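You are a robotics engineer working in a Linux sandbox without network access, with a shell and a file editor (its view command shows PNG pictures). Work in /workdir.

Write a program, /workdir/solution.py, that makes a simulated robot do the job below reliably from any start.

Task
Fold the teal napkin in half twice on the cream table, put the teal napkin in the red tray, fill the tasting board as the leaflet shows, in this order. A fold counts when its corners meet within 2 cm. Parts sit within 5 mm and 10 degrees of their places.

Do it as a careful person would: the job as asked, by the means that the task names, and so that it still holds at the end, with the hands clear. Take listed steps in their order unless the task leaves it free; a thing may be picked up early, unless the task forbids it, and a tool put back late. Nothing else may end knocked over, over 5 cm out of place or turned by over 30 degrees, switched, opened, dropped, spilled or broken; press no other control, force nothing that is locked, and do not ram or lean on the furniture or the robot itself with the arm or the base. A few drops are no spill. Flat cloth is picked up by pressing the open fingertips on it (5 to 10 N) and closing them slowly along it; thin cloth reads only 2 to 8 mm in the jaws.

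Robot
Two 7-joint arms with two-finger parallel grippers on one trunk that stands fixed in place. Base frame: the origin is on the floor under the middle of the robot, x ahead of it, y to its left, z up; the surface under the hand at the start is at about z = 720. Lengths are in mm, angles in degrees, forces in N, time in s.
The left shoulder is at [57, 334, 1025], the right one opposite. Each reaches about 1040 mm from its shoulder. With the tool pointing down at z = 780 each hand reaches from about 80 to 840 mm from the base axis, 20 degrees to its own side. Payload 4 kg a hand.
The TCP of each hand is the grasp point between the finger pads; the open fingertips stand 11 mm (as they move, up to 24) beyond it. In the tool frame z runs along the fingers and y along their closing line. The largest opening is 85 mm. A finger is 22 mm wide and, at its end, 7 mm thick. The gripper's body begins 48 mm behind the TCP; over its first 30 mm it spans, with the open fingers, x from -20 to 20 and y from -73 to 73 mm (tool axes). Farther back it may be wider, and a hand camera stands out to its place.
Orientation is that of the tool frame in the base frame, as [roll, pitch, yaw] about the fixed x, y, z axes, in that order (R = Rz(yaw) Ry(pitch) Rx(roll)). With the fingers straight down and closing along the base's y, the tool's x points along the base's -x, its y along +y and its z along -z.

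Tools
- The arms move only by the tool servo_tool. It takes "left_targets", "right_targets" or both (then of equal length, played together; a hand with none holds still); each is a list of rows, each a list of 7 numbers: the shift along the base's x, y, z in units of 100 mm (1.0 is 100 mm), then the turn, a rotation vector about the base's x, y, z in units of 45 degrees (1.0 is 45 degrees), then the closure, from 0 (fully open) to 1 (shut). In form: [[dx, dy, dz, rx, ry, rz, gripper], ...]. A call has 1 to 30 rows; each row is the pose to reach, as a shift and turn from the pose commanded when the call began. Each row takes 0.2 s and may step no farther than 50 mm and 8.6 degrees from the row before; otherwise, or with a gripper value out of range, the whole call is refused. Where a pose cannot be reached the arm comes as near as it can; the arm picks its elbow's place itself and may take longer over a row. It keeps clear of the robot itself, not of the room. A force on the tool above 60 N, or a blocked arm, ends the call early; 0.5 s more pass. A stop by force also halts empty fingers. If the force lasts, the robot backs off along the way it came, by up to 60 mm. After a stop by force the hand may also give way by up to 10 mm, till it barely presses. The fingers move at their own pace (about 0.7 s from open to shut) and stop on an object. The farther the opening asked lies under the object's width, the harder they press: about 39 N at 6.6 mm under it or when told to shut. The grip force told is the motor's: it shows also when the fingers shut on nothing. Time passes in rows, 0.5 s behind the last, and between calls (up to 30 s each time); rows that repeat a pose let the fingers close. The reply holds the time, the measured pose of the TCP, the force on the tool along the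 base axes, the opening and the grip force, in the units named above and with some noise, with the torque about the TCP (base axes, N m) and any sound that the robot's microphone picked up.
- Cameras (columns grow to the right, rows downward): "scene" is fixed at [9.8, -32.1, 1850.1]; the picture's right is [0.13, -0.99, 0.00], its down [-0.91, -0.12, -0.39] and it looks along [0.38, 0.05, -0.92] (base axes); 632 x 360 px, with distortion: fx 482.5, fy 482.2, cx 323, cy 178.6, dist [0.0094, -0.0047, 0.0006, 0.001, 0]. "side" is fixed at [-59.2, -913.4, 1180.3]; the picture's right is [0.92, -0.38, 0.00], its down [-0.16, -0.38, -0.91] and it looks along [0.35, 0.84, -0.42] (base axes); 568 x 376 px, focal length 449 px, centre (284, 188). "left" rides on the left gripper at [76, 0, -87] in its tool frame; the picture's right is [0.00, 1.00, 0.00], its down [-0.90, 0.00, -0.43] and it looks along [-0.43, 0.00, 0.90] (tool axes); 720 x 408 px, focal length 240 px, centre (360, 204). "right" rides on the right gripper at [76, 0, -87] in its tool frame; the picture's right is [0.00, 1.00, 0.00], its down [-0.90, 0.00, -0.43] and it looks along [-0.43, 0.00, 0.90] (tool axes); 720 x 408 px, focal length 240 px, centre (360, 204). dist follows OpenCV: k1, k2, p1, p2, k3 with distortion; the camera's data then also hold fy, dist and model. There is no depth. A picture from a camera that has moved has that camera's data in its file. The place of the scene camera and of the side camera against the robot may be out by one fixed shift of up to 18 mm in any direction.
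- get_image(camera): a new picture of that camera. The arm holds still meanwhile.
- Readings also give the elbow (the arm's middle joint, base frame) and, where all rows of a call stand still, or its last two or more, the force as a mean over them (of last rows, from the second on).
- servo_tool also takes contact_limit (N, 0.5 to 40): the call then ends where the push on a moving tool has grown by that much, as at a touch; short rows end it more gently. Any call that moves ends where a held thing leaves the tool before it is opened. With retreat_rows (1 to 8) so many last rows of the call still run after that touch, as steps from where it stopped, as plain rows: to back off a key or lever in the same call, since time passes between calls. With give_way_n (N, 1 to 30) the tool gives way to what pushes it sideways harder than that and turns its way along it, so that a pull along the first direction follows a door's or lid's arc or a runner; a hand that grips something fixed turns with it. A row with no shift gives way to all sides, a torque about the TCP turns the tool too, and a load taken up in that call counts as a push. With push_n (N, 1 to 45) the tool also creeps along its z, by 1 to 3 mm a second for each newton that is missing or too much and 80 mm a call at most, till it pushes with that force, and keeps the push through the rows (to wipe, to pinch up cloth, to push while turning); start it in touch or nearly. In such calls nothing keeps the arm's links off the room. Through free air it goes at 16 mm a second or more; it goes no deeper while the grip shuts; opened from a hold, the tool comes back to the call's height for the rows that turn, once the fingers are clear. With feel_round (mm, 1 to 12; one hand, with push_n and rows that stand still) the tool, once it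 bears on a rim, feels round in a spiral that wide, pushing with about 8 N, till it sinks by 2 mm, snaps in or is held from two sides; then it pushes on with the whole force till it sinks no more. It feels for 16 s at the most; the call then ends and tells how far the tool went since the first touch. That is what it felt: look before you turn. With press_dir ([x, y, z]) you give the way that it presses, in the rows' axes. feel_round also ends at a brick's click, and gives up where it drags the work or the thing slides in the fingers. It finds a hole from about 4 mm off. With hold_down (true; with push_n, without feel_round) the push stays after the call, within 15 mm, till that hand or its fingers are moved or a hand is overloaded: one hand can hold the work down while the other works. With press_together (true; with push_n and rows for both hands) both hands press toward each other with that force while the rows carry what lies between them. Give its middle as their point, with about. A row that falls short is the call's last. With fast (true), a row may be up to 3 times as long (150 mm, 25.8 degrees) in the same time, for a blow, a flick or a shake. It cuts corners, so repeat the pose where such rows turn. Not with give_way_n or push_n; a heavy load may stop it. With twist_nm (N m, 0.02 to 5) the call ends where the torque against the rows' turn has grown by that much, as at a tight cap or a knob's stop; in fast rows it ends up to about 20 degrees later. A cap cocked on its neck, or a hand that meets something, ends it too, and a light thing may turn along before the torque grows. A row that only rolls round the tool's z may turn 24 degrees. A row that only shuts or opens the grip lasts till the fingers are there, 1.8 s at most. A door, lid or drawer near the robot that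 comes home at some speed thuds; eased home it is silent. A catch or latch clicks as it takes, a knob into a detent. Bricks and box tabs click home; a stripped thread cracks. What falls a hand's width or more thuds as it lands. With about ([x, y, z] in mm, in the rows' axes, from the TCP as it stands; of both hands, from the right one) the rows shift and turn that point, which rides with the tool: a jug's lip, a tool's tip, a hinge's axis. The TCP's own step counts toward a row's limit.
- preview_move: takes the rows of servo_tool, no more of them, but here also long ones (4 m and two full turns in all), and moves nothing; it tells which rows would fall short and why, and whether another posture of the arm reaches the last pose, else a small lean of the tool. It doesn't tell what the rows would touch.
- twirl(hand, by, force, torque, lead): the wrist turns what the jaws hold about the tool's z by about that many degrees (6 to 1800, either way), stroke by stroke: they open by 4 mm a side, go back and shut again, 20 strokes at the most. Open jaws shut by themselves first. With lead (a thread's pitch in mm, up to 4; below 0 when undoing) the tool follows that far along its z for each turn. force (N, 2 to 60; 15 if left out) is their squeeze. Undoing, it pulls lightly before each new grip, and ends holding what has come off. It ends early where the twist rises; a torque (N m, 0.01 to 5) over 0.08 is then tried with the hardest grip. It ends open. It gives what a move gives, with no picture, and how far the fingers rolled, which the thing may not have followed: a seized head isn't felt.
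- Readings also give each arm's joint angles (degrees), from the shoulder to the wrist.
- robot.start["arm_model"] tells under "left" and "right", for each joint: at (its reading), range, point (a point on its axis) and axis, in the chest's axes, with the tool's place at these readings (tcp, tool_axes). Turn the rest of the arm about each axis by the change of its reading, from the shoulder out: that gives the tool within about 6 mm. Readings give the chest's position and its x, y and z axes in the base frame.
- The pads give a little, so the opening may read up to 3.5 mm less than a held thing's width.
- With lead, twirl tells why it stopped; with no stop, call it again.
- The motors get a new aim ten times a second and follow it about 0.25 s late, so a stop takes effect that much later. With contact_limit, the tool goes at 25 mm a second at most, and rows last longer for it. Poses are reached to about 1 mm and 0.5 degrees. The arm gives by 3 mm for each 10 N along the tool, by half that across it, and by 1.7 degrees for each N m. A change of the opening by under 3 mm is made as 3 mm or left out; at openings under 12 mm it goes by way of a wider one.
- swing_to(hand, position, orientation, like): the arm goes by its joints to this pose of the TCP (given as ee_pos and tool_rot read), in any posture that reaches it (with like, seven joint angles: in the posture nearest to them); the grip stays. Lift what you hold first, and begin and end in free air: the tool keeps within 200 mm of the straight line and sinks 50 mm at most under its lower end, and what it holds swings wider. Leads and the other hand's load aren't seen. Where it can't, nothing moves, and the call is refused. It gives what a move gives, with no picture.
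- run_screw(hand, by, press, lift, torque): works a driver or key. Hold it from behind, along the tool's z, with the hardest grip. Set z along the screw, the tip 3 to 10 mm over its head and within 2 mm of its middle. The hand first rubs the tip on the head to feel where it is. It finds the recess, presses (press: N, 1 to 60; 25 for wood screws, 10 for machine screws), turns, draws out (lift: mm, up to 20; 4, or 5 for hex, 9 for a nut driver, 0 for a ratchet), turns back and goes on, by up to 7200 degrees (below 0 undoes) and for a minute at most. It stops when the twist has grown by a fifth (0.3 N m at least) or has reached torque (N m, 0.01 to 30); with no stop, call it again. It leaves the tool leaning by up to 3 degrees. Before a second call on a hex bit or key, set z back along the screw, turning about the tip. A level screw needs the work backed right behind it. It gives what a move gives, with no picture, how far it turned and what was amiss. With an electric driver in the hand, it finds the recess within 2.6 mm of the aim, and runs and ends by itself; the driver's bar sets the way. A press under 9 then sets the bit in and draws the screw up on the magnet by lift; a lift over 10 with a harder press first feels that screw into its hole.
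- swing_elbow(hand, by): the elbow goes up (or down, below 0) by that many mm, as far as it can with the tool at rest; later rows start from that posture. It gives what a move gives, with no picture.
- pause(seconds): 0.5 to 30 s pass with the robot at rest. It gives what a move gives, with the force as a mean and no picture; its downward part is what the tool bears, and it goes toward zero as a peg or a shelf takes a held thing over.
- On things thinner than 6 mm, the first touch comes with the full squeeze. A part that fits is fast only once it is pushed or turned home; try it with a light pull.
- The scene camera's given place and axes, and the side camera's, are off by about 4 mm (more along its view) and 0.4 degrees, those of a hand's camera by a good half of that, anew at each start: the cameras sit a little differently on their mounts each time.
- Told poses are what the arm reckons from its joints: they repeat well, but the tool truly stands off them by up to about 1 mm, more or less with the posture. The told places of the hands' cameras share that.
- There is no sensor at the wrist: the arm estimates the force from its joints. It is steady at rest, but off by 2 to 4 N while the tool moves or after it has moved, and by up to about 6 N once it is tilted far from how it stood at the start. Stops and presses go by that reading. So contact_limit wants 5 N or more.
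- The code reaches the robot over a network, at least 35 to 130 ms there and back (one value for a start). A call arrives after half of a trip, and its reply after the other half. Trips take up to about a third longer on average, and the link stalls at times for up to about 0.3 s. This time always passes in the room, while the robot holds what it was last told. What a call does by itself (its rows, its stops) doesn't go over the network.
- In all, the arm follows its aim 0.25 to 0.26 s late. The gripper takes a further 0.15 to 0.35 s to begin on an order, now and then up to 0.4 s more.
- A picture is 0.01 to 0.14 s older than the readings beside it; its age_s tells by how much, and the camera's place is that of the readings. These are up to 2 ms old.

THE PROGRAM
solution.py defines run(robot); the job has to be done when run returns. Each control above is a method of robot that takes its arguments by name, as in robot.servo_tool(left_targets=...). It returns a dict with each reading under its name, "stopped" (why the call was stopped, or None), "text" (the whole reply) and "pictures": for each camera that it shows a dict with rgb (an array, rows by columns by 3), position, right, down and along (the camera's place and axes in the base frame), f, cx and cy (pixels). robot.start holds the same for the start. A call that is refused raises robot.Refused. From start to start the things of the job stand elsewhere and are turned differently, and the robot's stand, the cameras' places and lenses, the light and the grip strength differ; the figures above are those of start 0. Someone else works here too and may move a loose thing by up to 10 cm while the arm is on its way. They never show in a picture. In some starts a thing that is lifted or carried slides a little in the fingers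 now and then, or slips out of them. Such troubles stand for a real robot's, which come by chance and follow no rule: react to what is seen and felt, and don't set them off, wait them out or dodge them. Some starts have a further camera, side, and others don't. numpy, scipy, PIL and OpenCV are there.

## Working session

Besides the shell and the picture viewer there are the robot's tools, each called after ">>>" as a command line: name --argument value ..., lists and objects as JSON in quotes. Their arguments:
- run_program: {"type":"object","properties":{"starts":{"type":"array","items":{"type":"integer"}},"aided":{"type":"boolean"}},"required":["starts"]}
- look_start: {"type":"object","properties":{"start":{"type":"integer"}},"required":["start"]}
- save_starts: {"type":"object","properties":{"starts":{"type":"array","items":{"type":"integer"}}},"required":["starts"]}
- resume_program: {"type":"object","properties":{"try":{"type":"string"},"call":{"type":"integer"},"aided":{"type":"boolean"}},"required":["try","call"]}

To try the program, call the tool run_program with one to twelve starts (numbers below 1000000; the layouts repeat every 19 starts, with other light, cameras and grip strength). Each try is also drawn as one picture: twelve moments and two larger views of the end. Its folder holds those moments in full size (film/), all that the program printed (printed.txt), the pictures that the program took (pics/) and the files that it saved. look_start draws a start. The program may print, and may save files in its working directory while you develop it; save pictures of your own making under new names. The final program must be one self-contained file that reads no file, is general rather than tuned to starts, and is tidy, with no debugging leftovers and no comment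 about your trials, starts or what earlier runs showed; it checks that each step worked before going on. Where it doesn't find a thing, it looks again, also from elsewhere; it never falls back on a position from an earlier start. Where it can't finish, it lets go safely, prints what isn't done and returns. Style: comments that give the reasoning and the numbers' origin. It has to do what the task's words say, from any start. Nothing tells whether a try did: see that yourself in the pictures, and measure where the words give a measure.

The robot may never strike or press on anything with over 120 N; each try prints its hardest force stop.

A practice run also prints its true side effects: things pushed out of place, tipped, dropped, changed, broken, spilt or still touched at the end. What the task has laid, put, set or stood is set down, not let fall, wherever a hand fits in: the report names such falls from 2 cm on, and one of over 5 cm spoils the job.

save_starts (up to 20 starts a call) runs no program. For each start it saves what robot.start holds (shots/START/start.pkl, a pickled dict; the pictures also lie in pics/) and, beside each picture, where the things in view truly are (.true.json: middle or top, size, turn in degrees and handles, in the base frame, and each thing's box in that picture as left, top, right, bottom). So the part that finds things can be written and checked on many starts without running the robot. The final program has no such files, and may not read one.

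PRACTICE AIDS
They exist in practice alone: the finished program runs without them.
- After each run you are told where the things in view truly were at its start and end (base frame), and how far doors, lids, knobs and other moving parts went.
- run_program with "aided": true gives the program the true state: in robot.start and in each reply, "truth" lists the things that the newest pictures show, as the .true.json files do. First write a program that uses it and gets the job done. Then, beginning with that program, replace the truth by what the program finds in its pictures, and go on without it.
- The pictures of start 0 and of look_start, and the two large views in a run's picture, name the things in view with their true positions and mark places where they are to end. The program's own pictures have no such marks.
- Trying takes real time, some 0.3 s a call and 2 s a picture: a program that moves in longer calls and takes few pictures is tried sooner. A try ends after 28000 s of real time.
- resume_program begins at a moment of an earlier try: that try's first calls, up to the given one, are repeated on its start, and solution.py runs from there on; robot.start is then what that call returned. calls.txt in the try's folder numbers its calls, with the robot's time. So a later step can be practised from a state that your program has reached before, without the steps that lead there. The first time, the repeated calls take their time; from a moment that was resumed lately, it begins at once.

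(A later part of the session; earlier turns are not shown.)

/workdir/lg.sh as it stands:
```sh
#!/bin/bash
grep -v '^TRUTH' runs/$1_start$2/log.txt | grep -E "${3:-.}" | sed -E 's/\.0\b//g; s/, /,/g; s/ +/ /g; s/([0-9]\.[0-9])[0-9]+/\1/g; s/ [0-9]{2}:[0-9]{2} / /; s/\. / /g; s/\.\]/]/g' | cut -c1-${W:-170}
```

View /workdir/view/m.png

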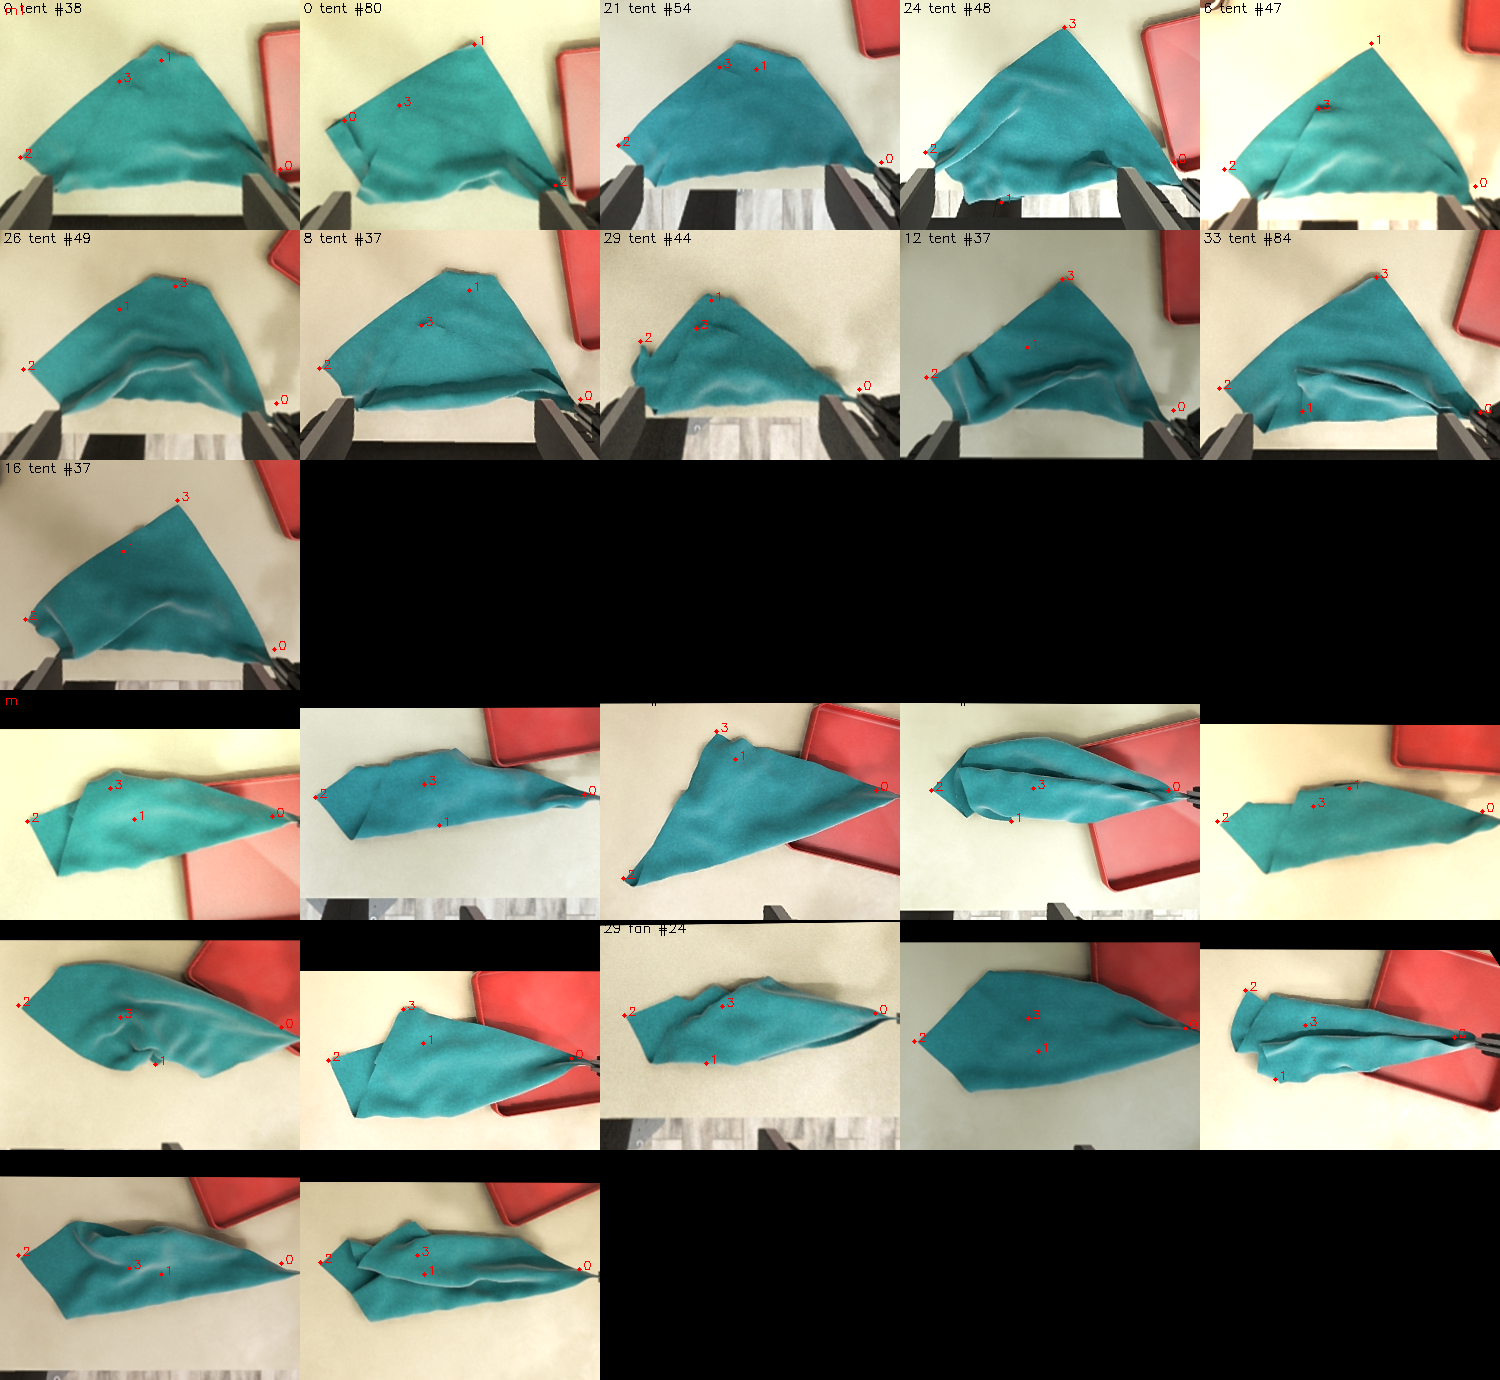

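```bash
cd /workdir && for s in 0 24 12 16; do echo "=== $s"; W=150 ./lg.sh 027 $s | awk '/trailed/{p=1} p' | grep -vE 'pinch|END'; done; for s in 6 33; do echo "=== $s";  W=170 ./lg.sh 027 $s | awk '/tent/{p=1} p' | grep -E 'trailed|look|area'; done; for s in 0 21 26 8 24 12 16 6; do W=150 ./lg.sh 027 $s | grep -B1 -m1 tent | head -1; done
```

```text
=== 0
238.2 #98 trailed [[309,7,729],[604,-12,732],[601,-301,742],[311,-305,721]] d 296 289 291 312 x 425 415 top 752 open 0.8
264.2 #109 look [[308,6,729],[613,-27,732],[588,-319,734],[307,-304,721]] d 307 293 282 310 x 429 413 top 737 open 0.9
 area 0.9 True [314 313] [([308,9],90,[307,308]),([306,-307],95,[261,311]),([589,-320],49,[29,44]),([618,-25],94,[312,291])]
FLAT 264.2 41:36
292.7 #123 pulled [[337,12,729],[645,-24,731],[594,-327,724],[283,-292,721]] d 310 307 313 309 x 425 451 top 732 open 0.9
303.1 #128 look [[335,9,729],[634,-29,733],[593,-327,725],[284,-292,721]] d 301 301 311 305 x 424 438 top 733 open 0.9
 area 0.9 True [324 315] [([336,12],91,[307,303]),([284,-294],97,[310,310]),([594,-330],89,[303,310]),([640,-27],93,[79,303])]
341.4 #141 hang [[300,3,753],[337,-6,754],[328,-311,747],[309,-307,745]] d 38 305 20 310 x 315 302 top 901 open 0.1
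344.6 #143 down [[379,7,730],[382,4,721],[373,-308,726],[362,-304,724]] d 10 312 12 312 x 315 309 top 755 open 0.4
357.1 #148 look [[378,7,730],[382,4,721],[373,-308,725],[362,-304,723]] d 10 312 12 311 x 315 309 top 743 open 0.5
 area 0.5 True [321 158] [([525,3],89,[149,316]),([378,10],89,[313,148]),([362,-306],96,[152,314]),([515,-315],86,[319,49])]
368.5 #155 look [[288,-219,729],[291,-215,721],[599,-235,727],[595,-245,725]] d 9 309 11 308 x 311 306 top 743 open 0.4
 area 0.5 True [157 322] [([297,-73],90,[150,317]),([286,-221],88,[311,148]),([599,-246],96,[143,311]),([616,-95],85,[319,49])]
411.7 #172 hang [[298,-216,754],[333,-202,750],[335,-208,744],[333,-211,750]] d 38 9 7 36 x 39 9 top 908 open 0.1
415.2 #174 down [[385,-230,732],[381,-217,721],[391,-211,721],[400,-214,721]] d 17 12 9 25 x 23 19 top 763 open 0.2
434.4 #182 look [[388,-223,732],[386,-211,721],[393,-208,721],[402,-211,721]] d 16 8 9 21 x 19 16 top 752 open 0.2
 area 0.2 True [173 167] [([397,-72],90,[153,25]),([387,-226],95,[144,153]),([544,-246],79,[159,79]),([562,-85],96,[133,162]),([428,-56],91,[18,133])]
=== 24
143.8 #59 trailed [[603,-216,737],[296,-201,721],[314,107,721],[606,77,733]] d 308 309 294 293 x 434 417 top 744 open 0.8
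170 #70 look [[600,-218,724],[297,-201,721],[310,106,721],[612,75,725]] d 303 307 304 293 x 435 419 top 730 open 0.9
 area 1.0 True [313 320] [([308,107],89,[296,305]),([294,-203],101,[307,243]),([602,-220],95,[213,307]),([613,77],96,[305,296])]
FLAT 170 32:59
187 #79 pulled [[604,-213,723],[297,-200,721],[326,111,721],[638,94,731]] d 307 312 313 309 x 427 450 top 731 open 0.9
197.2 #84 look [[604,-212,723],[297,-200,721],[323,107,721],[628,91,723]] d 307 308 305 304 x 425 441 top 728 open 0.9
 area 1.0 True [318 321] [([321,109],88,[308,307]),([293,-202],98,[310,311]),([605,-214],96,[305,310]),([628,91],94,[308,305])]
235 #97 hang [[315,-224,748],[305,-226,747],[313,82,744],[322,85,748]] d 10 308 10 309 x 306 311 top 901 open 0.1
238.3 #99 down [[378,-226,721],[369,-229,721],[367,82,721],[374,86,721]] d 9 311 8 312 x 308 315 top 754 open 0.4
250.5 #104 look [[378,-226,721],[369,-229,721],[367,82,721],[374,86,721]] d 9 311 8 312 x 308 315 top 737 open 0.4
 area 0.5 True [323 161] [([524,91],85,[153,322]),([368,86],95,[302,39]),([370,-230],99,[143,164]),([521,-228],86,[321,59])]
260.4 #109 creased [[375,-226,721],[366,-228,721],[368,80,721],[375,84,721]] d 9 308 8 310 x 306 312 top 734 open 0.5
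271.4 #116 look [[603,-144,721],[605,-151,721],[299,-139,721],[295,-132,721]] d 7 306 8 308 x 304 311 top 735 open 0.5
 area 0.5 True [160 324] [([296,19],86,[153,323]),([294,-139],95,[306,34]),([605,-152],99,[151,138]),([618,0],84,[323,114])]
310.1 #133 hang [[327,-124,749],[335,-126,752],[320,-145,765],[324,-119,746]] d 9 27 32 7 x 27 14 top 909 open 0.0
313.6 #135 down [[389,-137,721],[397,-136,721],[397,-157,721],[381,-135,721]] d 8 21 27 8 x 22 16 top 762 open 0.2
332.9 #143 look [[389,-137,721],[397,-136,721],[396,-157,721],[380,-134,721]] d 8 21 28 9 x 21 17 top 744 open 0.2
 area 0.2 True [175 171] [([385,2],85,[134,19]),([378,-133],108,[18,131]),([394,-156],97,[147,19]),([543,-159],90,[153,54]),([552,-7],99,[144,153]),([
=== 12
114.3 #48 trailed [[604,-202,746],[315,-158,737],[317,127,721],[613,82,725]] d 292 285 299 285 x 437 383 top 748 open 0.8
140.1 #59 look [[609,-201,725],[312,-159,731],[313,125,721],[617,81,730]] d 300 284 307 282 x 440 388 top 740 open 0.9
 area 0.9 True [313 315] [([313,122],86,[233,273]),([309,-165],100,[49,33]),([606,-202],97,[69,267]),([619,80],102,[74,203])]
FLAT 140.1 31:06
157.4 #68 pulled [[611,-181,727],[322,-159,738],[358,121,721],[660,113,741]] d 290 283 303 298 x 394 434 top 741 open 0.8
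167.4 #73 look [[614,-179,727],[322,-161,742],[345,113,721],[638,109,731]] d 293 276 293 289 x 397 416 top 742 open 0.8
 area 0.8 True [298 325] [([344,110],89,[283,214]),([316,-126],110,[16,232]),([314,-172],91,[79,42]),([612,-181],100,[291,287]),([641,109],96,[69,228]
193.8 #86 hang [[307,-212,750],[283,-193,751],[301,95,761],[314,91,738]] d 31 289 27 303 x 307 286 top 901 open 0.1
197.1 #88 down [[376,-215,722],[368,-202,738],[385,101,724],[366,96,721]] d 22 304 20 311 x 316 298 top 754 open 0.4
209 #93 look [[374,-214,722],[363,-201,736],[385,102,724],[366,96,721]] d 22 304 20 310 x 316 297 top 743 open 0.4
 area 0.4 True [312 162] [([522,90],81,[74,144]),([364,94],106,[298,38]),([357,-207],96,[48,297]),([513,-212],84,[229,142])]
220.3 #100 look [[601,-124,723],[588,-132,737],[290,-107,724],[295,-127,721]] d 21 299 21 306 x 311 293 top 737 open 0.4
 area 0.4 True [161 314] [([299,29],84,[147,311]),([295,-128],104,[233,38]),([594,-139],94,[48,295]),([608,17],86,[309,147])]
262.6 #117 hang [[312,-63,734],[349,-114,762],[300,-96,749],[335,-36,721]] d 69 54 75 38 x 38 89 top 908 open 0.1
266 #119 down [[377,-56,723],[412,-120,721],[380,-101,721],[394,-34,721]] d 73 37 68 28 x 45 88 top 762 open 0.2
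286.5 #129 look [[378,-55,724],[413,-120,721],[386,-102,721],[397,-34,721]] d 74 32 69 28 x 48 87 top 746 open 0.3
 area 0.2 True [183 190] [([412,65],106,[74,129]),([377,-60],123,[19,69]),([388,-102],94,[24,34]),([415,-120],114,[128,18]),([547,-127],90,[144,129]),
=== 16
116.7 #48 trailed [[628,-295,747],[330,-287,721],[339,27,721],[634,-8,726]] d 299 314 297 288 x 433 413 top 748 open 0.8
143.5 #59 look [[624,-306,726],[331,-288,721],[337,25,721],[643,-6,722]] d 294 313 308 301 x 438 421 top 730 open 0.9
 area 0.9 True [314 314] [([335,21],90,[307,303]),([329,-292],95,[292,307]),([621,-309],98,[300,294]),([640,-9],94,[305,298])]
FLAT 143.5 31:38
160.8 #68 pulled [[639,-289,726],[330,-287,721],[358,27,721],[670,17,723]] d 309 315 312 308 x 423 456 top 726 open 0.9
171.3 #73 look [[638,-288,726],[332,-283,721],[357,24,721],[659,12,722]] d 306 308 302 301 x 420 440 top 728 open 0.9
 area 0.9 True [321 310] [([355,20],89,[305,299]),([330,-287],94,[304,305]),([635,-290],100,[300,303]),([656,9],94,[301,299])]
200.2 #86 hang [[346,-310,750],[340,-297,747],[349,10,763],[353,-1,732]] d 15 308 33 310 x 320 297 top 901 open 0.0
203.5 #88 down [[403,-311,721],[396,-299,721],[412,13,722],[385,1,721]] d 14 312 30 313 x 324 300 top 754 open 0.4
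216.1 #93 look [[403,-310,721],[395,-299,721],[412,13,722],[385,1,721]] d 14 312 30 312 x 323 300 top 737 open 0.5
 area 0.5 True [321 166] [([547,10],84,[136,307]),([383,1],99,[306,24]),([399,-308],101,[137,43]),([540,-301],102,[59,137])]
227.4 #100 look [[631,-225,721],[619,-231,721],[313,-191,722],[323,-218,721]] d 13 309 29 308 x 320 296 top 737 open 0.5
 area 0.5 True [165 318] [([324,-57],85,[136,209]),([322,-221],99,[301,24]),([628,-227],105,[138,38]),([635,-85],100,[54,138])]
265.5 #117 hang [[362,-204,732],[364,-207,754],[346,-179,750],[354,-206,763]] d 22 34 31 32 x 35 13 top 909 open 0.0
268.8 #119 down [[412,-210,721],[425,-219,722],[412,-190,736],[422,-216,723]] d 16 35 31 12 x 25 4 top 765 open 0.2
288.1 #127 look [[411,-210,721],[425,-219,722],[412,-190,736],[422,-216,722]] d 17 35 31 13 x 25 4 top 746 open 0.2
 area 0.2 True [168 172] [([409,-217],103,[150,109]),([559,-233],101,[53,138]),([570,-73],92,[74,143]),([429,-53],96,[18,124])]
=== 6
 area 0.5 False [281 311] [([322,142],94,[48,164],390),([521,-91],100,[243,234],275)]
135.6 #58 trailed [[600,-165,742],[564,129,721],[312,145,721],[357,-11,721]] d 297 253 162 288 x 424 250 top 742 open 0.6
161.5 #69 look [[594,-179,726],[569,106,721],[320,143,721],[358,-13,721]] d 286 252 161 289 x 423 242 top 744 open 0.7
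 area 0.7 True [305 290] [([319,142],90,[223,254]),([313,-83],104,[247,222]),([594,-183],36,[48,39]),([598,106],102,[273,262])]
198.1 #86 trailed [[325,-220,721],[559,-102,721],[602,118,750],[305,89,729]] d 262 226 299 310 x 438 318 top 753 open 0.8
221.8 #97 look [[351,-226,721],[584,-90,721],[618,115,725],[311,83,729]] d 270 208 309 312 x 433 323 top 749 open 0.8
 area 0.8 True [317 316] [([307,83],96,[312,274]),([351,-229],82,[188,312]),([606,-129],75,[28,28]),([616,114],96,[243,188])]
=== 33
 area 0.5 False [281 314] [([296,24],92,[39,199],385),([479,-229],104,[49,258],248)]
249.6 #95 trailed [[600,-283,748],[320,-266,745],[311,36,721],[588,-20,730]] d 281 303 283 264 x 431 364 top 751 open 0.8
275.4 #106 look [[611,-283,725],[322,-266,746],[315,36,721],[603,-18,730]] d 290 303 293 265 x 435 375 top 746 open 0.9
 area 0.9 True [309 312] [([315,31],89,[303,273]),([314,-277],97,[291,307]),([608,-284],95,[89,99]),([610,-34],111,[33,24]),([603,-2],119,[49,29])]
80.2 #33 hang [[572,-401,1006],[576,-203,780],[582,-12,961],[592,-125,877]] d 300 263 141 305 x 392 125 top 1018 open 0.2
129.6 #49 hang [[695,-319,1005],[709,-126,774],[699,54,956],[717,-59,845]] d 301 256 159 306 x 376 98 top 1012 open 0.1
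103.9 #44 hang [[596,-308,1011],[585,-55,832],[575,58,913],[607,-151,776]] d 310 139 252 283 x 379 113 top 1015 open 0.2
78.3 #32 hang [[570,-437,1002],[586,-259,764],[570,-45,952],[606,-175,882]] d 298 285 152 290 x 395 146 top 1014 open 0.2
107.7 #43 hang [[596,-330,1004],[577,-26,942],[596,49,972],[613,-130,791]] d 311 83 255 293 x 380 187 top 1021 open 0.1
79.5 #32 hang [[573,-291,1015],[569,-47,828],[545,71,933],[585,-110,772]] d 307 160 246 303 x 372 86 top 1015 open 0.2
79.5 #32 hang [[646,-381,1014],[642,-136,829],[637,-40,912],[655,-206,764]] d 307 127 223 305 x 356 96 top 1016 open 0.2
101 #42 hang [[597,-256,1010],[604,-84,759],[593,128,959],[599,-2,859]] d 304 292 164 296 x 387 129 top 1010 open 0.1
```

```bash
cd /workdir && ls && wc -l src/*.py exp/*.py && cat src/a_motion.py
```

```text
__pycache__
build.sh
crop.py
ed.py
exp
geo.py
ld.py
lg.sh
m1.py
mock.py
mont.py
pics
q
runs
shots
solution.py
spots.py
src
start0
tr.py
tv.py
view
  277 src/a_motion.py
  157 src/b_room.py
  111 src/d_outline.py
  182 src/e_cloth.py
  266 src/f_napkin.py
   56 exp/common.py
   23 exp/e1.py
   45 exp/e2.py
    7 exp/e3.py
    7 exp/e4.py
   28 exp/e5.py
   20 exp/e6.py
   46 exp/e7.py
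   32 exp/e8.py
   49 exp/e9.py
   59 exp/lib.py
   32 exp/q.py
   10 exp/r1.py
  126 exp/rel.py
 1533 total
from functools import cached_property

import cv2
import numpy as np
from scipy import ndimage, optimize
from scipy.spatial.transform import Rotation

HANDS = ("left", "right")
OTHER = {"left": "right", "right": "left"}
UP = np.array([0.0, 0.0, 1.0])
FULL_OPEN = 85.0


class GiveUp(Exception):
    """A step that cannot be finished; the message says why."""


class Setback(GiveUp):
    """A step that went wrong, but may work when it is tried afresh."""


# ---------------------------------------------------------------- geometry

def unit(v):
    v = np.asarray(v, float)
    return v / max(np.linalg.norm(v), 1e-9)


def norm(v):
    return float(np.linalg.norm(v))


def heading(degrees):
    return np.array([np.cos(np.radians(degrees)), np.sin(np.radians(degrees))])


def bearing(v):
    return float(np.degrees(np.arctan2(v[1], v[0])))


def perp(v):
    return np.array([-v[1], v[0]])


def wrap(angle, period=360.0):
    return (angle + period / 2) % period - period / 2


def at(xy, z):
    return np.array([xy[0], xy[1], z], float)


def tip_reach(opening):
    """How far the fingertips stand beyond the TCP: 11 mm open, 24 mm shut, on the arc of a 57 mm link."""
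    return np.sqrt(57.15 ** 2 - (opening / 2 - 5.5) ** 2) - 32.55


# ------------------------------------------------------------------ motion

class Pose:
    """A hand's aim: TCP, yaw about the vertical, lean and jaw opening.

    At yaw 0 the fingers point down and close along y, and the hand camera looks along +x. The yaw is not wrapped,
    since the last joint is not endless. `lean` is the level direction in which the fingers point, times the
    degrees by which they do so.
    """

    def __init__(self, p, yaw, lean=(0.0, 0.0), opening=FULL_OPEN):
        self.p, self.yaw, self.opening = np.array(p, float), float(yaw), float(opening)
        self.lean = np.array(lean, float)

    def but(self, **changes):
        return Pose(**{**vars(self), **changes})

    def shifted(self, by):
        return self.but(p=self.p + by)

    def towards(self, other, t):
        return Pose(**{k: v + t * (getattr(other, k) - v) for k, v in vars(self).items()})

    @property
    def axes(self):
        tilt = Rotation.from_rotvec([self.lean[1], -self.lean[0], 0.0], degrees=True)
        return (tilt * Rotation.from_euler("z", self.yaw, degrees=True)).as_matrix() @ np.diag([-1.0, 1.0, -1.0])


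class Arms:
    """The robot's tools in terms of absolute poses."""

    SHOULDER = {"left": np.array([57.0, 334.0, 1025.0]), "right": np.array([57.0, -334.0, 1025.0])}
    WRIST_BACK = 310.0    # TCP to wrist joint, from the arm model
    WRIST_RANGE = (280.0, 715.0)   # shoulder to wrist joint: 260 mm folded up and 734 mm stretched, less margins

    def __init__(self, robot):
        self.robot, self.reply = robot, robot.start
        self.yaw, self.opening = {}, {}
        for hand in HANDS:
            self.unwrap_yaw(hand)
            self.opening[hand] = min(self.width(hand), FULL_OPEN) if self.squeeze(hand) < 10 else 0.0

    def width(self, hand):
        return self.reply[hand + "_grip_width"]

    def squeeze(self, hand):
        return self.reply[hand + "_finger_force"]

    def force(self, hand):
        return np.array(self.reply.get(hand + "_mean force", self.reply[hand + "_wrist_force"]), float)

    def pose(self, hand):
        """The measured pose, with the opening that was last asked for."""
        axes = Rotation.from_euler("xyz", self.reply[hand + "_tool_rot"], degrees=True).as_matrix()
        lean = unit(axes[:2, 2]) * np.degrees(np.arccos(np.clip(-axes[2, 2], -1, 1)))
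        turn = Pose(np.zeros(3), 0.0, lean).axes.T @ axes
        yaw = self.yaw[hand] + wrap(-bearing(turn[:2, 0]) - self.yaw[hand])
        return Pose(self.reply[hand + "_ee_pos"], yaw, lean, self.opening[hand])

    def overreach(self, hand, pose):
        """The vector by which the wrist would have to lie beyond its range."""
        arm = pose.p - self.WRIST_BACK * pose.axes[:, 2] - self.SHOULDER[hand]
        return unit(arm) * (norm(arm) - np.clip(norm(arm), *self.WRIST_RANGE))

    def reaches(self, hand, pose):
        return not self.overreach(hand, pose).any()

    def middle_yaw(self, hand, place):
        """The yaw at which the last joint is in the middle of its range: the camera then faces the shoulder."""
        return bearing(place[:2] - self.SHOULDER[hand][:2]) + (180.0 if hand == "left" else -180.0)

    def unwrap_yaw(self, hand):
        joint = self.reply[hand + "_joint angles"][6]
        middle = self.middle_yaw(hand, np.array(self.reply[hand + "_ee_pos"]))
        self.yaw[hand] = middle - joint if hand == "left" else middle + joint

    def allowed_yaw(self, hand, place, yaw, period=360.0, near=None):
        """Of the yaws that equal `yaw` up to `period`, the one nearest to `near` that the last joint has room for."""
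        middle = self.middle_yaw(hand, place)
        near = self.yaw[hand] if near is None else near
        options = middle + wrap(yaw - middle, period) + period * np.arange(-180 // period - 1, 180 // period + 2)
        return float(min(options, key=lambda y: abs(y - near) + 100 * max(abs(y - middle) - 160, 0)))

    def call(self, tool, **arguments):
        self.reply = getattr(self.robot, tool)(**arguments)
        return self.reply

    def picture(self, camera):
        picture = self.robot.get_image(camera=camera)["pictures"][camera]
        return View(picture, self.width(camera) if camera in HANDS else None)

    def play(self, rows, **options):
        """Plays one pose per row for each hand in `rows`; returns why it was stopped, or None."""
        base = {hand: self.pose(hand) for hand in rows}
        count = len(next(iter(rows.values())))
        first = 0
        while first < count:
            # A call takes 30 rows, and its turns must stay under half a revolution to be unambiguous.
            last = first + 1
            while last < min(first + 30, count) and all(abs(rows[h][last].yaw - base[h].yaw) < 150 for h in rows):
                last += 1
            targets = {}
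            for hand, poses in rows.items():
                targets[hand + "_targets"] = [self._row(base[hand], pose) for pose in poses[first:last]]
                base[hand] = poses[last - 1]
                self.yaw[hand], self.opening[hand] = base[hand].yaw, base[hand].opening
            stopped = self.call("servo_tool", **targets, **options)["stopped"]
            if stopped:
                return stopped
            if not options and any(norm(self.pose(hand).p - base[hand].p) > 12 for hand in rows):
                return "the arm fell short of its aim"
            first = last
        return None

    @staticmethod
    def _row(base, pose):
        turn = Rotation.from_matrix(pose.axes @ base.axes.T).as_rotvec(degrees=True)
        closure = np.clip(1 - pose.opening / FULL_OPEN, 0, 1)
        return [float(v) for v in (*(pose.p - base.p) / 100, *turn / 45, closure)]

    def move(self, ways, step=40.0, rest=0, **options):
        """Moves each hand in `ways` through its poses in straight lines, `step` mm a row, then rests some rows."""
        ways = {hand: way if isinstance(way, list) else [way] for hand, way in ways.items()}
        now = {hand: self.pose(hand) for hand in ways}
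        rows = {hand: [] for hand in ways}
        for goals in zip(*ways.values()):
            goals = dict(zip(ways, goals))
            count = 1
            for hand, goal in goals.items():
                turn = np.hypot(goal.yaw - now[hand].yaw, norm(goal.lean - now[hand].lean))
                count = max(count, int(np.ceil(norm(goal.p - now[hand].p) / step)), int(np.ceil(turn / 7.5)))
            for hand, goal in goals.items():
                rows[hand] += [now[hand].towards(goal, (i + 1) / count) for i in range(count)]
            now = goals
        return self.play({hand: poses + poses[-1:] * rest for hand, poses in rows.items()}, **options)


# ------------------------------------------------------------------ vision

class View:
    """A picture with its camera: goes between pixels and places in the base frame."""

    def __init__(self, picture, opening=None):
        self.rgb, self.opening = np.asarray(picture["rgb"], np.uint8), opening
        self.position = np.array(picture["position"], float)
        self.axes = np.array([picture["right"], picture["down"], picture["along"]], float)
        self.matrix = np.array([[picture["f"], 0, picture["cx"]],
                                [0, picture.get("fy", picture["f"]), picture["cy"]], [0, 0, 1]], float)
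        # cx and cy count from the picture's corner, array indices from the middle of the first pixel.
        self.matrix[:2, 2] -= 0.5
        self.dist = np.array(picture.get("dist", np.zeros(5)), float)

    def pixels(self, points):
        local = (np.asarray(points, float) - self.position) @ self.axes.T
        depth = np.maximum(local[..., 2], 1e-3)
        x, y = np.clip(local[..., 0] / depth, -3, 3), np.clip(local[..., 1] / depth, -3, 3)
        k1, k2, p1, p2, k3 = self.dist
        r2 = x * x + y * y
        radial = 1 + r2 * (k1 + r2 * (k2 + r2 * k3))
        x, y = x * radial + 2 * p1 * x * y + p2 * (r2 + 2 * x * x), y * radial + p1 * (r2 + 2 * y * y) + 2 * p2 * x * y
        return np.stack([self.matrix[0, 2] + self.matrix[0, 0] * x, self.matrix[1, 2] + self.matrix[1, 1] * y], -1)

    def rays(self, pixels):
        pixels = np.asarray(pixels, float)
        flat = cv2.undistortPoints(pixels.reshape(-1, 1, 2), self.matrix, self.dist).reshape(pixels.shape)
        return np.concatenate([flat, np.ones_like(flat[..., :1])], -1) @ self.axes

    def on_plane(self, pixels, z):
        """The x and y at which the pixels' rays meet the level plane at height z."""
        rays = self.rays(pixels)
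        return self.position[:2] + rays[..., :2] * ((z - self.position[2]) / np.minimum(rays[..., 2:], -1e-3))

    def sample(self, points, image=None):
        """The picture (or an image of its size) at an array of places; 0 outside it."""
        where = self.pixels(points).astype(np.float32)
        return cv2.remap(self.rgb if image is None else image, where[..., 0], where[..., 1], cv2.INTER_LINEAR)

    @cached_property
    def clear(self):
        """1 where the picture shows the room, 0 where a hand camera sees its own fingers."""
        rows, columns = np.indices(self.rgb.shape[:2])
        if self.opening is None:
            return np.ones(rows.shape, np.float32)
        # The fingertips are 120 mm from the lens, so 2 px to the mm; their links slope away down the picture.
        aside = np.abs(columns - self.matrix[0, 2]) - self.opening
        tips = 222 + 15 * (self.opening / FULL_OPEN) ** 3
        fingers = (aside > -10) & (rows > tips + 0.5 * np.maximum(aside - 45, 0))
        return (~fingers & (rows < 365)).astype(np.float32)

    @cached_property
    def logs(self):
        """Log of red, green and blue: differences of these do not change with the brightness."""
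        return np.log(cv2.GaussianBlur(self.rgb.astype(np.float32), (0, 0), 0.7) + 8)

    @cached_property
    def tint(self):
        """`logs` less those of the table, which takes out the light's and the camera's colour cast."""
        logs = self.logs[::6, ::6]
        places = self.on_plane(6.0 * np.moveaxis(np.indices(logs.shape[:2])[::-1], 0, -1), TABLE)
        red, blue = logs[..., 0] - logs[..., 1], logs[..., 2] - logs[..., 1]
        cream = (self.clear[::6, ::6] > 0) & (logs[..., 1] > np.log(70)) & (np.abs(red - 0.08) < 0.2) & (blue > -0.55)
        cream &= (np.abs(places[..., 0] - 540) < 270) & (np.abs(places[..., 1]) < 550)
        return self.logs - (np.median(logs[cream], axis=0) if cream.sum() > 30 else np.float32([5.25, 5.2, 5.0]))

    @cached_property
    def teal(self):
        """About 0.85 on teal things and 0.25 in their sheen; 0.1 on grey ones, 0 on the table."""
        return self.tint @ np.array([-1, 0.5, 0.5], np.float32)

    def covered_by(self, box, slanted=False):
        """The pixels that a box takes up; a slanted one is a wedge that rises along its first axis."""
        foot = box.corners()
        points = [at(p, TABLE) for p in foot] + [at(p, TABLE + box.height) for p in (foot[1:3] if slanted else foot)]
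        points = np.array([a + t * (b - a) for a in points for b in points for t in np.linspace(0, 0.5, 6)])
        points = points[(points - self.position) @ self.axes[2] > 20]
        mask = np.zeros(self.rgb.shape[:2], np.uint8)
        if len(points) > 2:
            cv2.fillConvexPoly(mask, cv2.convexHull(self.pixels(points).astype(np.int32)), 1)
        return mask > 0
```

```bash
cd /workdir && cat src/b_room.py
```

```text
# -------------------------------------------------------------------- room

TABLE = 720.0        # height of the table top
TIP = 24.0           # fingertips beyond the TCP at openings under 40 mm
FLAVOURS = ("vanilla", "strawberry", "chocolate")   # the leaflet's order, from left to right


class Box:
    """An upright prism on the table: a turned rectangle, its outline grown by `radius`, `height` mm tall."""

    def __init__(self, centre, yaw, size, height, radius=0.0):
        self.centre, self.yaw, self.size = np.array(centre[:2], float), float(yaw), np.array(size, float)
        self.height, self.radius = height, radius

    @property
    def axes(self):
        return np.array([heading(self.yaw), heading(self.yaw + 90)])

    def place(self, local):
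        return self.centre + np.asarray(local, float) @ self.axes

    def local(self, xy):
        return (np.asarray(xy, float)[..., :2] - self.centre) @ self.axes.T

    def corners(self):
        return self.place(np.array([[-1, -1], [1, -1], [1, 1], [-1, 1]]) * self.size / 2)

    def distance(self, points):
        """From places (x, y) to the footprint, below 0 inside it; from places (x, y, z) to the solid."""
        points = np.asarray(points, float)
        over = np.abs(self.local(points)) - self.size / 2
        flat = np.linalg.norm(np.maximum(over, 0), axis=-1) + np.minimum(over.max(-1), 0) - self.radius
        if points.shape[-1] == 2:
            return flat
        above = points[..., 2] - TABLE - self.height
        return np.where(above > 0, np.hypot(np.maximum(flat, 0), above), np.maximum(flat, above))


def hand_balls(pose):
    """Balls (centres, radii) that enclose a hand, with its camera and wrist."""
    half, reach = pose.opening / 2, tip_reach(pose.opening)
    balls = [(0, 0, z, 48) for z in (-100, -150, -200, -250, -310)]
    balls += [(76, 0, -87, 27), (55, 25, -195, 36), (55, -25, -195, 36), (-55, 0, -140, 25)]
    for side in (1, -1):
        balls += [(x, side * (half + 3.5), reach - z, 5) for x in (-6, 6) for z in (5, 15, 25)]
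        balls += [(0, side * (half + 12), reach - 45, 15), (0, side * (0.5 * half + 33), reach - 65, 17),
                  (0, side * (0.2 * half + 46), -68, 20)]
    balls = np.array(balls, float)
    return pose.p + balls[:, :3] @ pose.axes.T, balls[:, 3]


def hands_gap(one, other):
    (p, r), (q, s) = hand_balls(one), hand_balls(other)
    return float(np.min(np.linalg.norm(p[:, None] - q, axis=2) - r[:, None] - s))


class Room:
    """What is known to stand on the table."""

    def __init__(self):
        self.near_edge = None   # x of the table's edge on the robot's side
        self.things = {}        # name: Box

    def solids(self, without=()):
        solids = []
        for name, box in self.things.items():
            if name == "leaflet":
                # It leans back, so it is taken as a flight of steps.
                for i in range(8):
                    step = Box(box.place([box.size[0] * i / 16, 0]), box.yaw, box.size * [1 - i / 8, 1], 0)
                    step.height = box.height * (i + 1) / 8
                    solids.append(step)
            elif name not in without:
                solids.append(box)
        return solids

    def gap(self, points, without=()):
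        return np.min([box.distance(points) for box in self.solids(without)], axis=0)

    def table_gap(self, xy):
        """How far places are inside the table's long edges; it is 610 mm deep."""
        x = np.asarray(xy)[..., 0]
        return np.minimum(x - self.near_edge, self.near_edge + 610 - x)

    def hand_gap(self, pose, without=()):
        centres, radii = hand_balls(pose)
        wall = self.near_edge + 610 - centres[:, 0]
        return float(np.min(np.minimum(self.gap(centres, without), wall) - radii))


class Job:
    """The arms, the room, and the moves that need both."""

    def __init__(self, arms, room):
        self.arms, self.room = arms, room

    def leaning(self, hand, point, beyond, yaw, opening, level=False):
        """The pose that has `point` on its axis, `beyond` mm past the TCP, and leans only as far as reach needs.

        With `level` it leans about the closing line alone, so that both fingertips stay equally high.
        """
        way = unit(self.arms.overreach(hand, Pose(point + beyond * UP, yaw))[:2])
        if level:
            way = heading(yaw) * np.sign(heading(yaw) @ way)
        for degrees in range(0, 46, 3):
            pose = Pose(point, yaw, way * degrees, opening)
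            pose.p = point - beyond * pose.axes[:, 2]
            if self.arms.reaches(hand, pose):
                break
        return pose

    def fingertips_at(self, hand, point, yaw, opening, level=False):
        return self.leaning(hand, point, TIP, yaw, opening, level)

    def in_reach(self, hand, pose):
        """The pose, leaning about its fingertips if the arm could not reach it otherwise."""
        if self.arms.reaches(hand, pose):
            return pose
        return self.fingertips_at(hand, pose.p + TIP * pose.axes[:, 2], pose.yaw, pose.opening)

    def camera_over(self, hand, xy, height, yaw):
        """A pose whose camera is `height` above the table and has xy in the middle of what the fingers leave free."""
        # The camera is 76 mm to the side of the TCP and 87 mm above it; that middle is 9 degrees off the tool's axis.
        return self.leaning(hand, at(xy + (76 - 0.15 * height) * heading(yaw), TABLE), height - 87, yaw, FULL_OPEN)

    def gap(self, hand, pose, without=()):
        """A pose's clearance from the room and, less a margin, from the other hand."""
        return min(self.room.hand_gap(pose, without), hands_gap(pose, self.arms.pose(OTHER[hand])) - 20)

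    def travel(self, hand, goal, below=0.0, load_radius=0.0, without=(), step=45.0):
        """Goes up, across and down to `goal`, high enough for the hand and for a load `below` mm under the TCP."""
        now = self.arms.pose(hand)
        start, end = now.but(p=at(now.p, 0), opening=goal.opening), goal.but(p=at(goal.p, 0))
        way = [start.towards(end, t) for t in np.linspace(0, 1, 25)]
        centres, radii = map(np.concatenate, zip(*map(hand_balls, way)))
        centres = np.concatenate([centres, [pose.p - below * UP for pose in way]])
        radii = np.concatenate([radii, np.full(len(way), load_radius)])
        height = max(now.p[2], goal.p[2])
        while height < 1080 and np.min(self.room.gap(centres + height * UP, without) - radii) < 15:
            height += 10
        start, end = (pose.shifted(height * UP) for pose in (start, end))
        start, end = (pose.shifted(-self.arms.overreach(hand, pose)) for pose in (start, end))
        self.go({hand: [start, end, goal]}, step=step)

    def go(self, ways, **options):
        stopped = self.arms.move(ways, **options)
        if stopped:
            raise Setback(stopped)

    def park(self, hand):
        """Takes a hand up and to its own side, out of the other arm's way and of its camera's view."""
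        side = 1 if hand == "left" else -1
        goal = Pose([340, side * 400 - 70, 1050], side * 90)
        if norm(self.arms.pose(hand).p - goal.p) > 20:
            self.travel(hand, goal)
```

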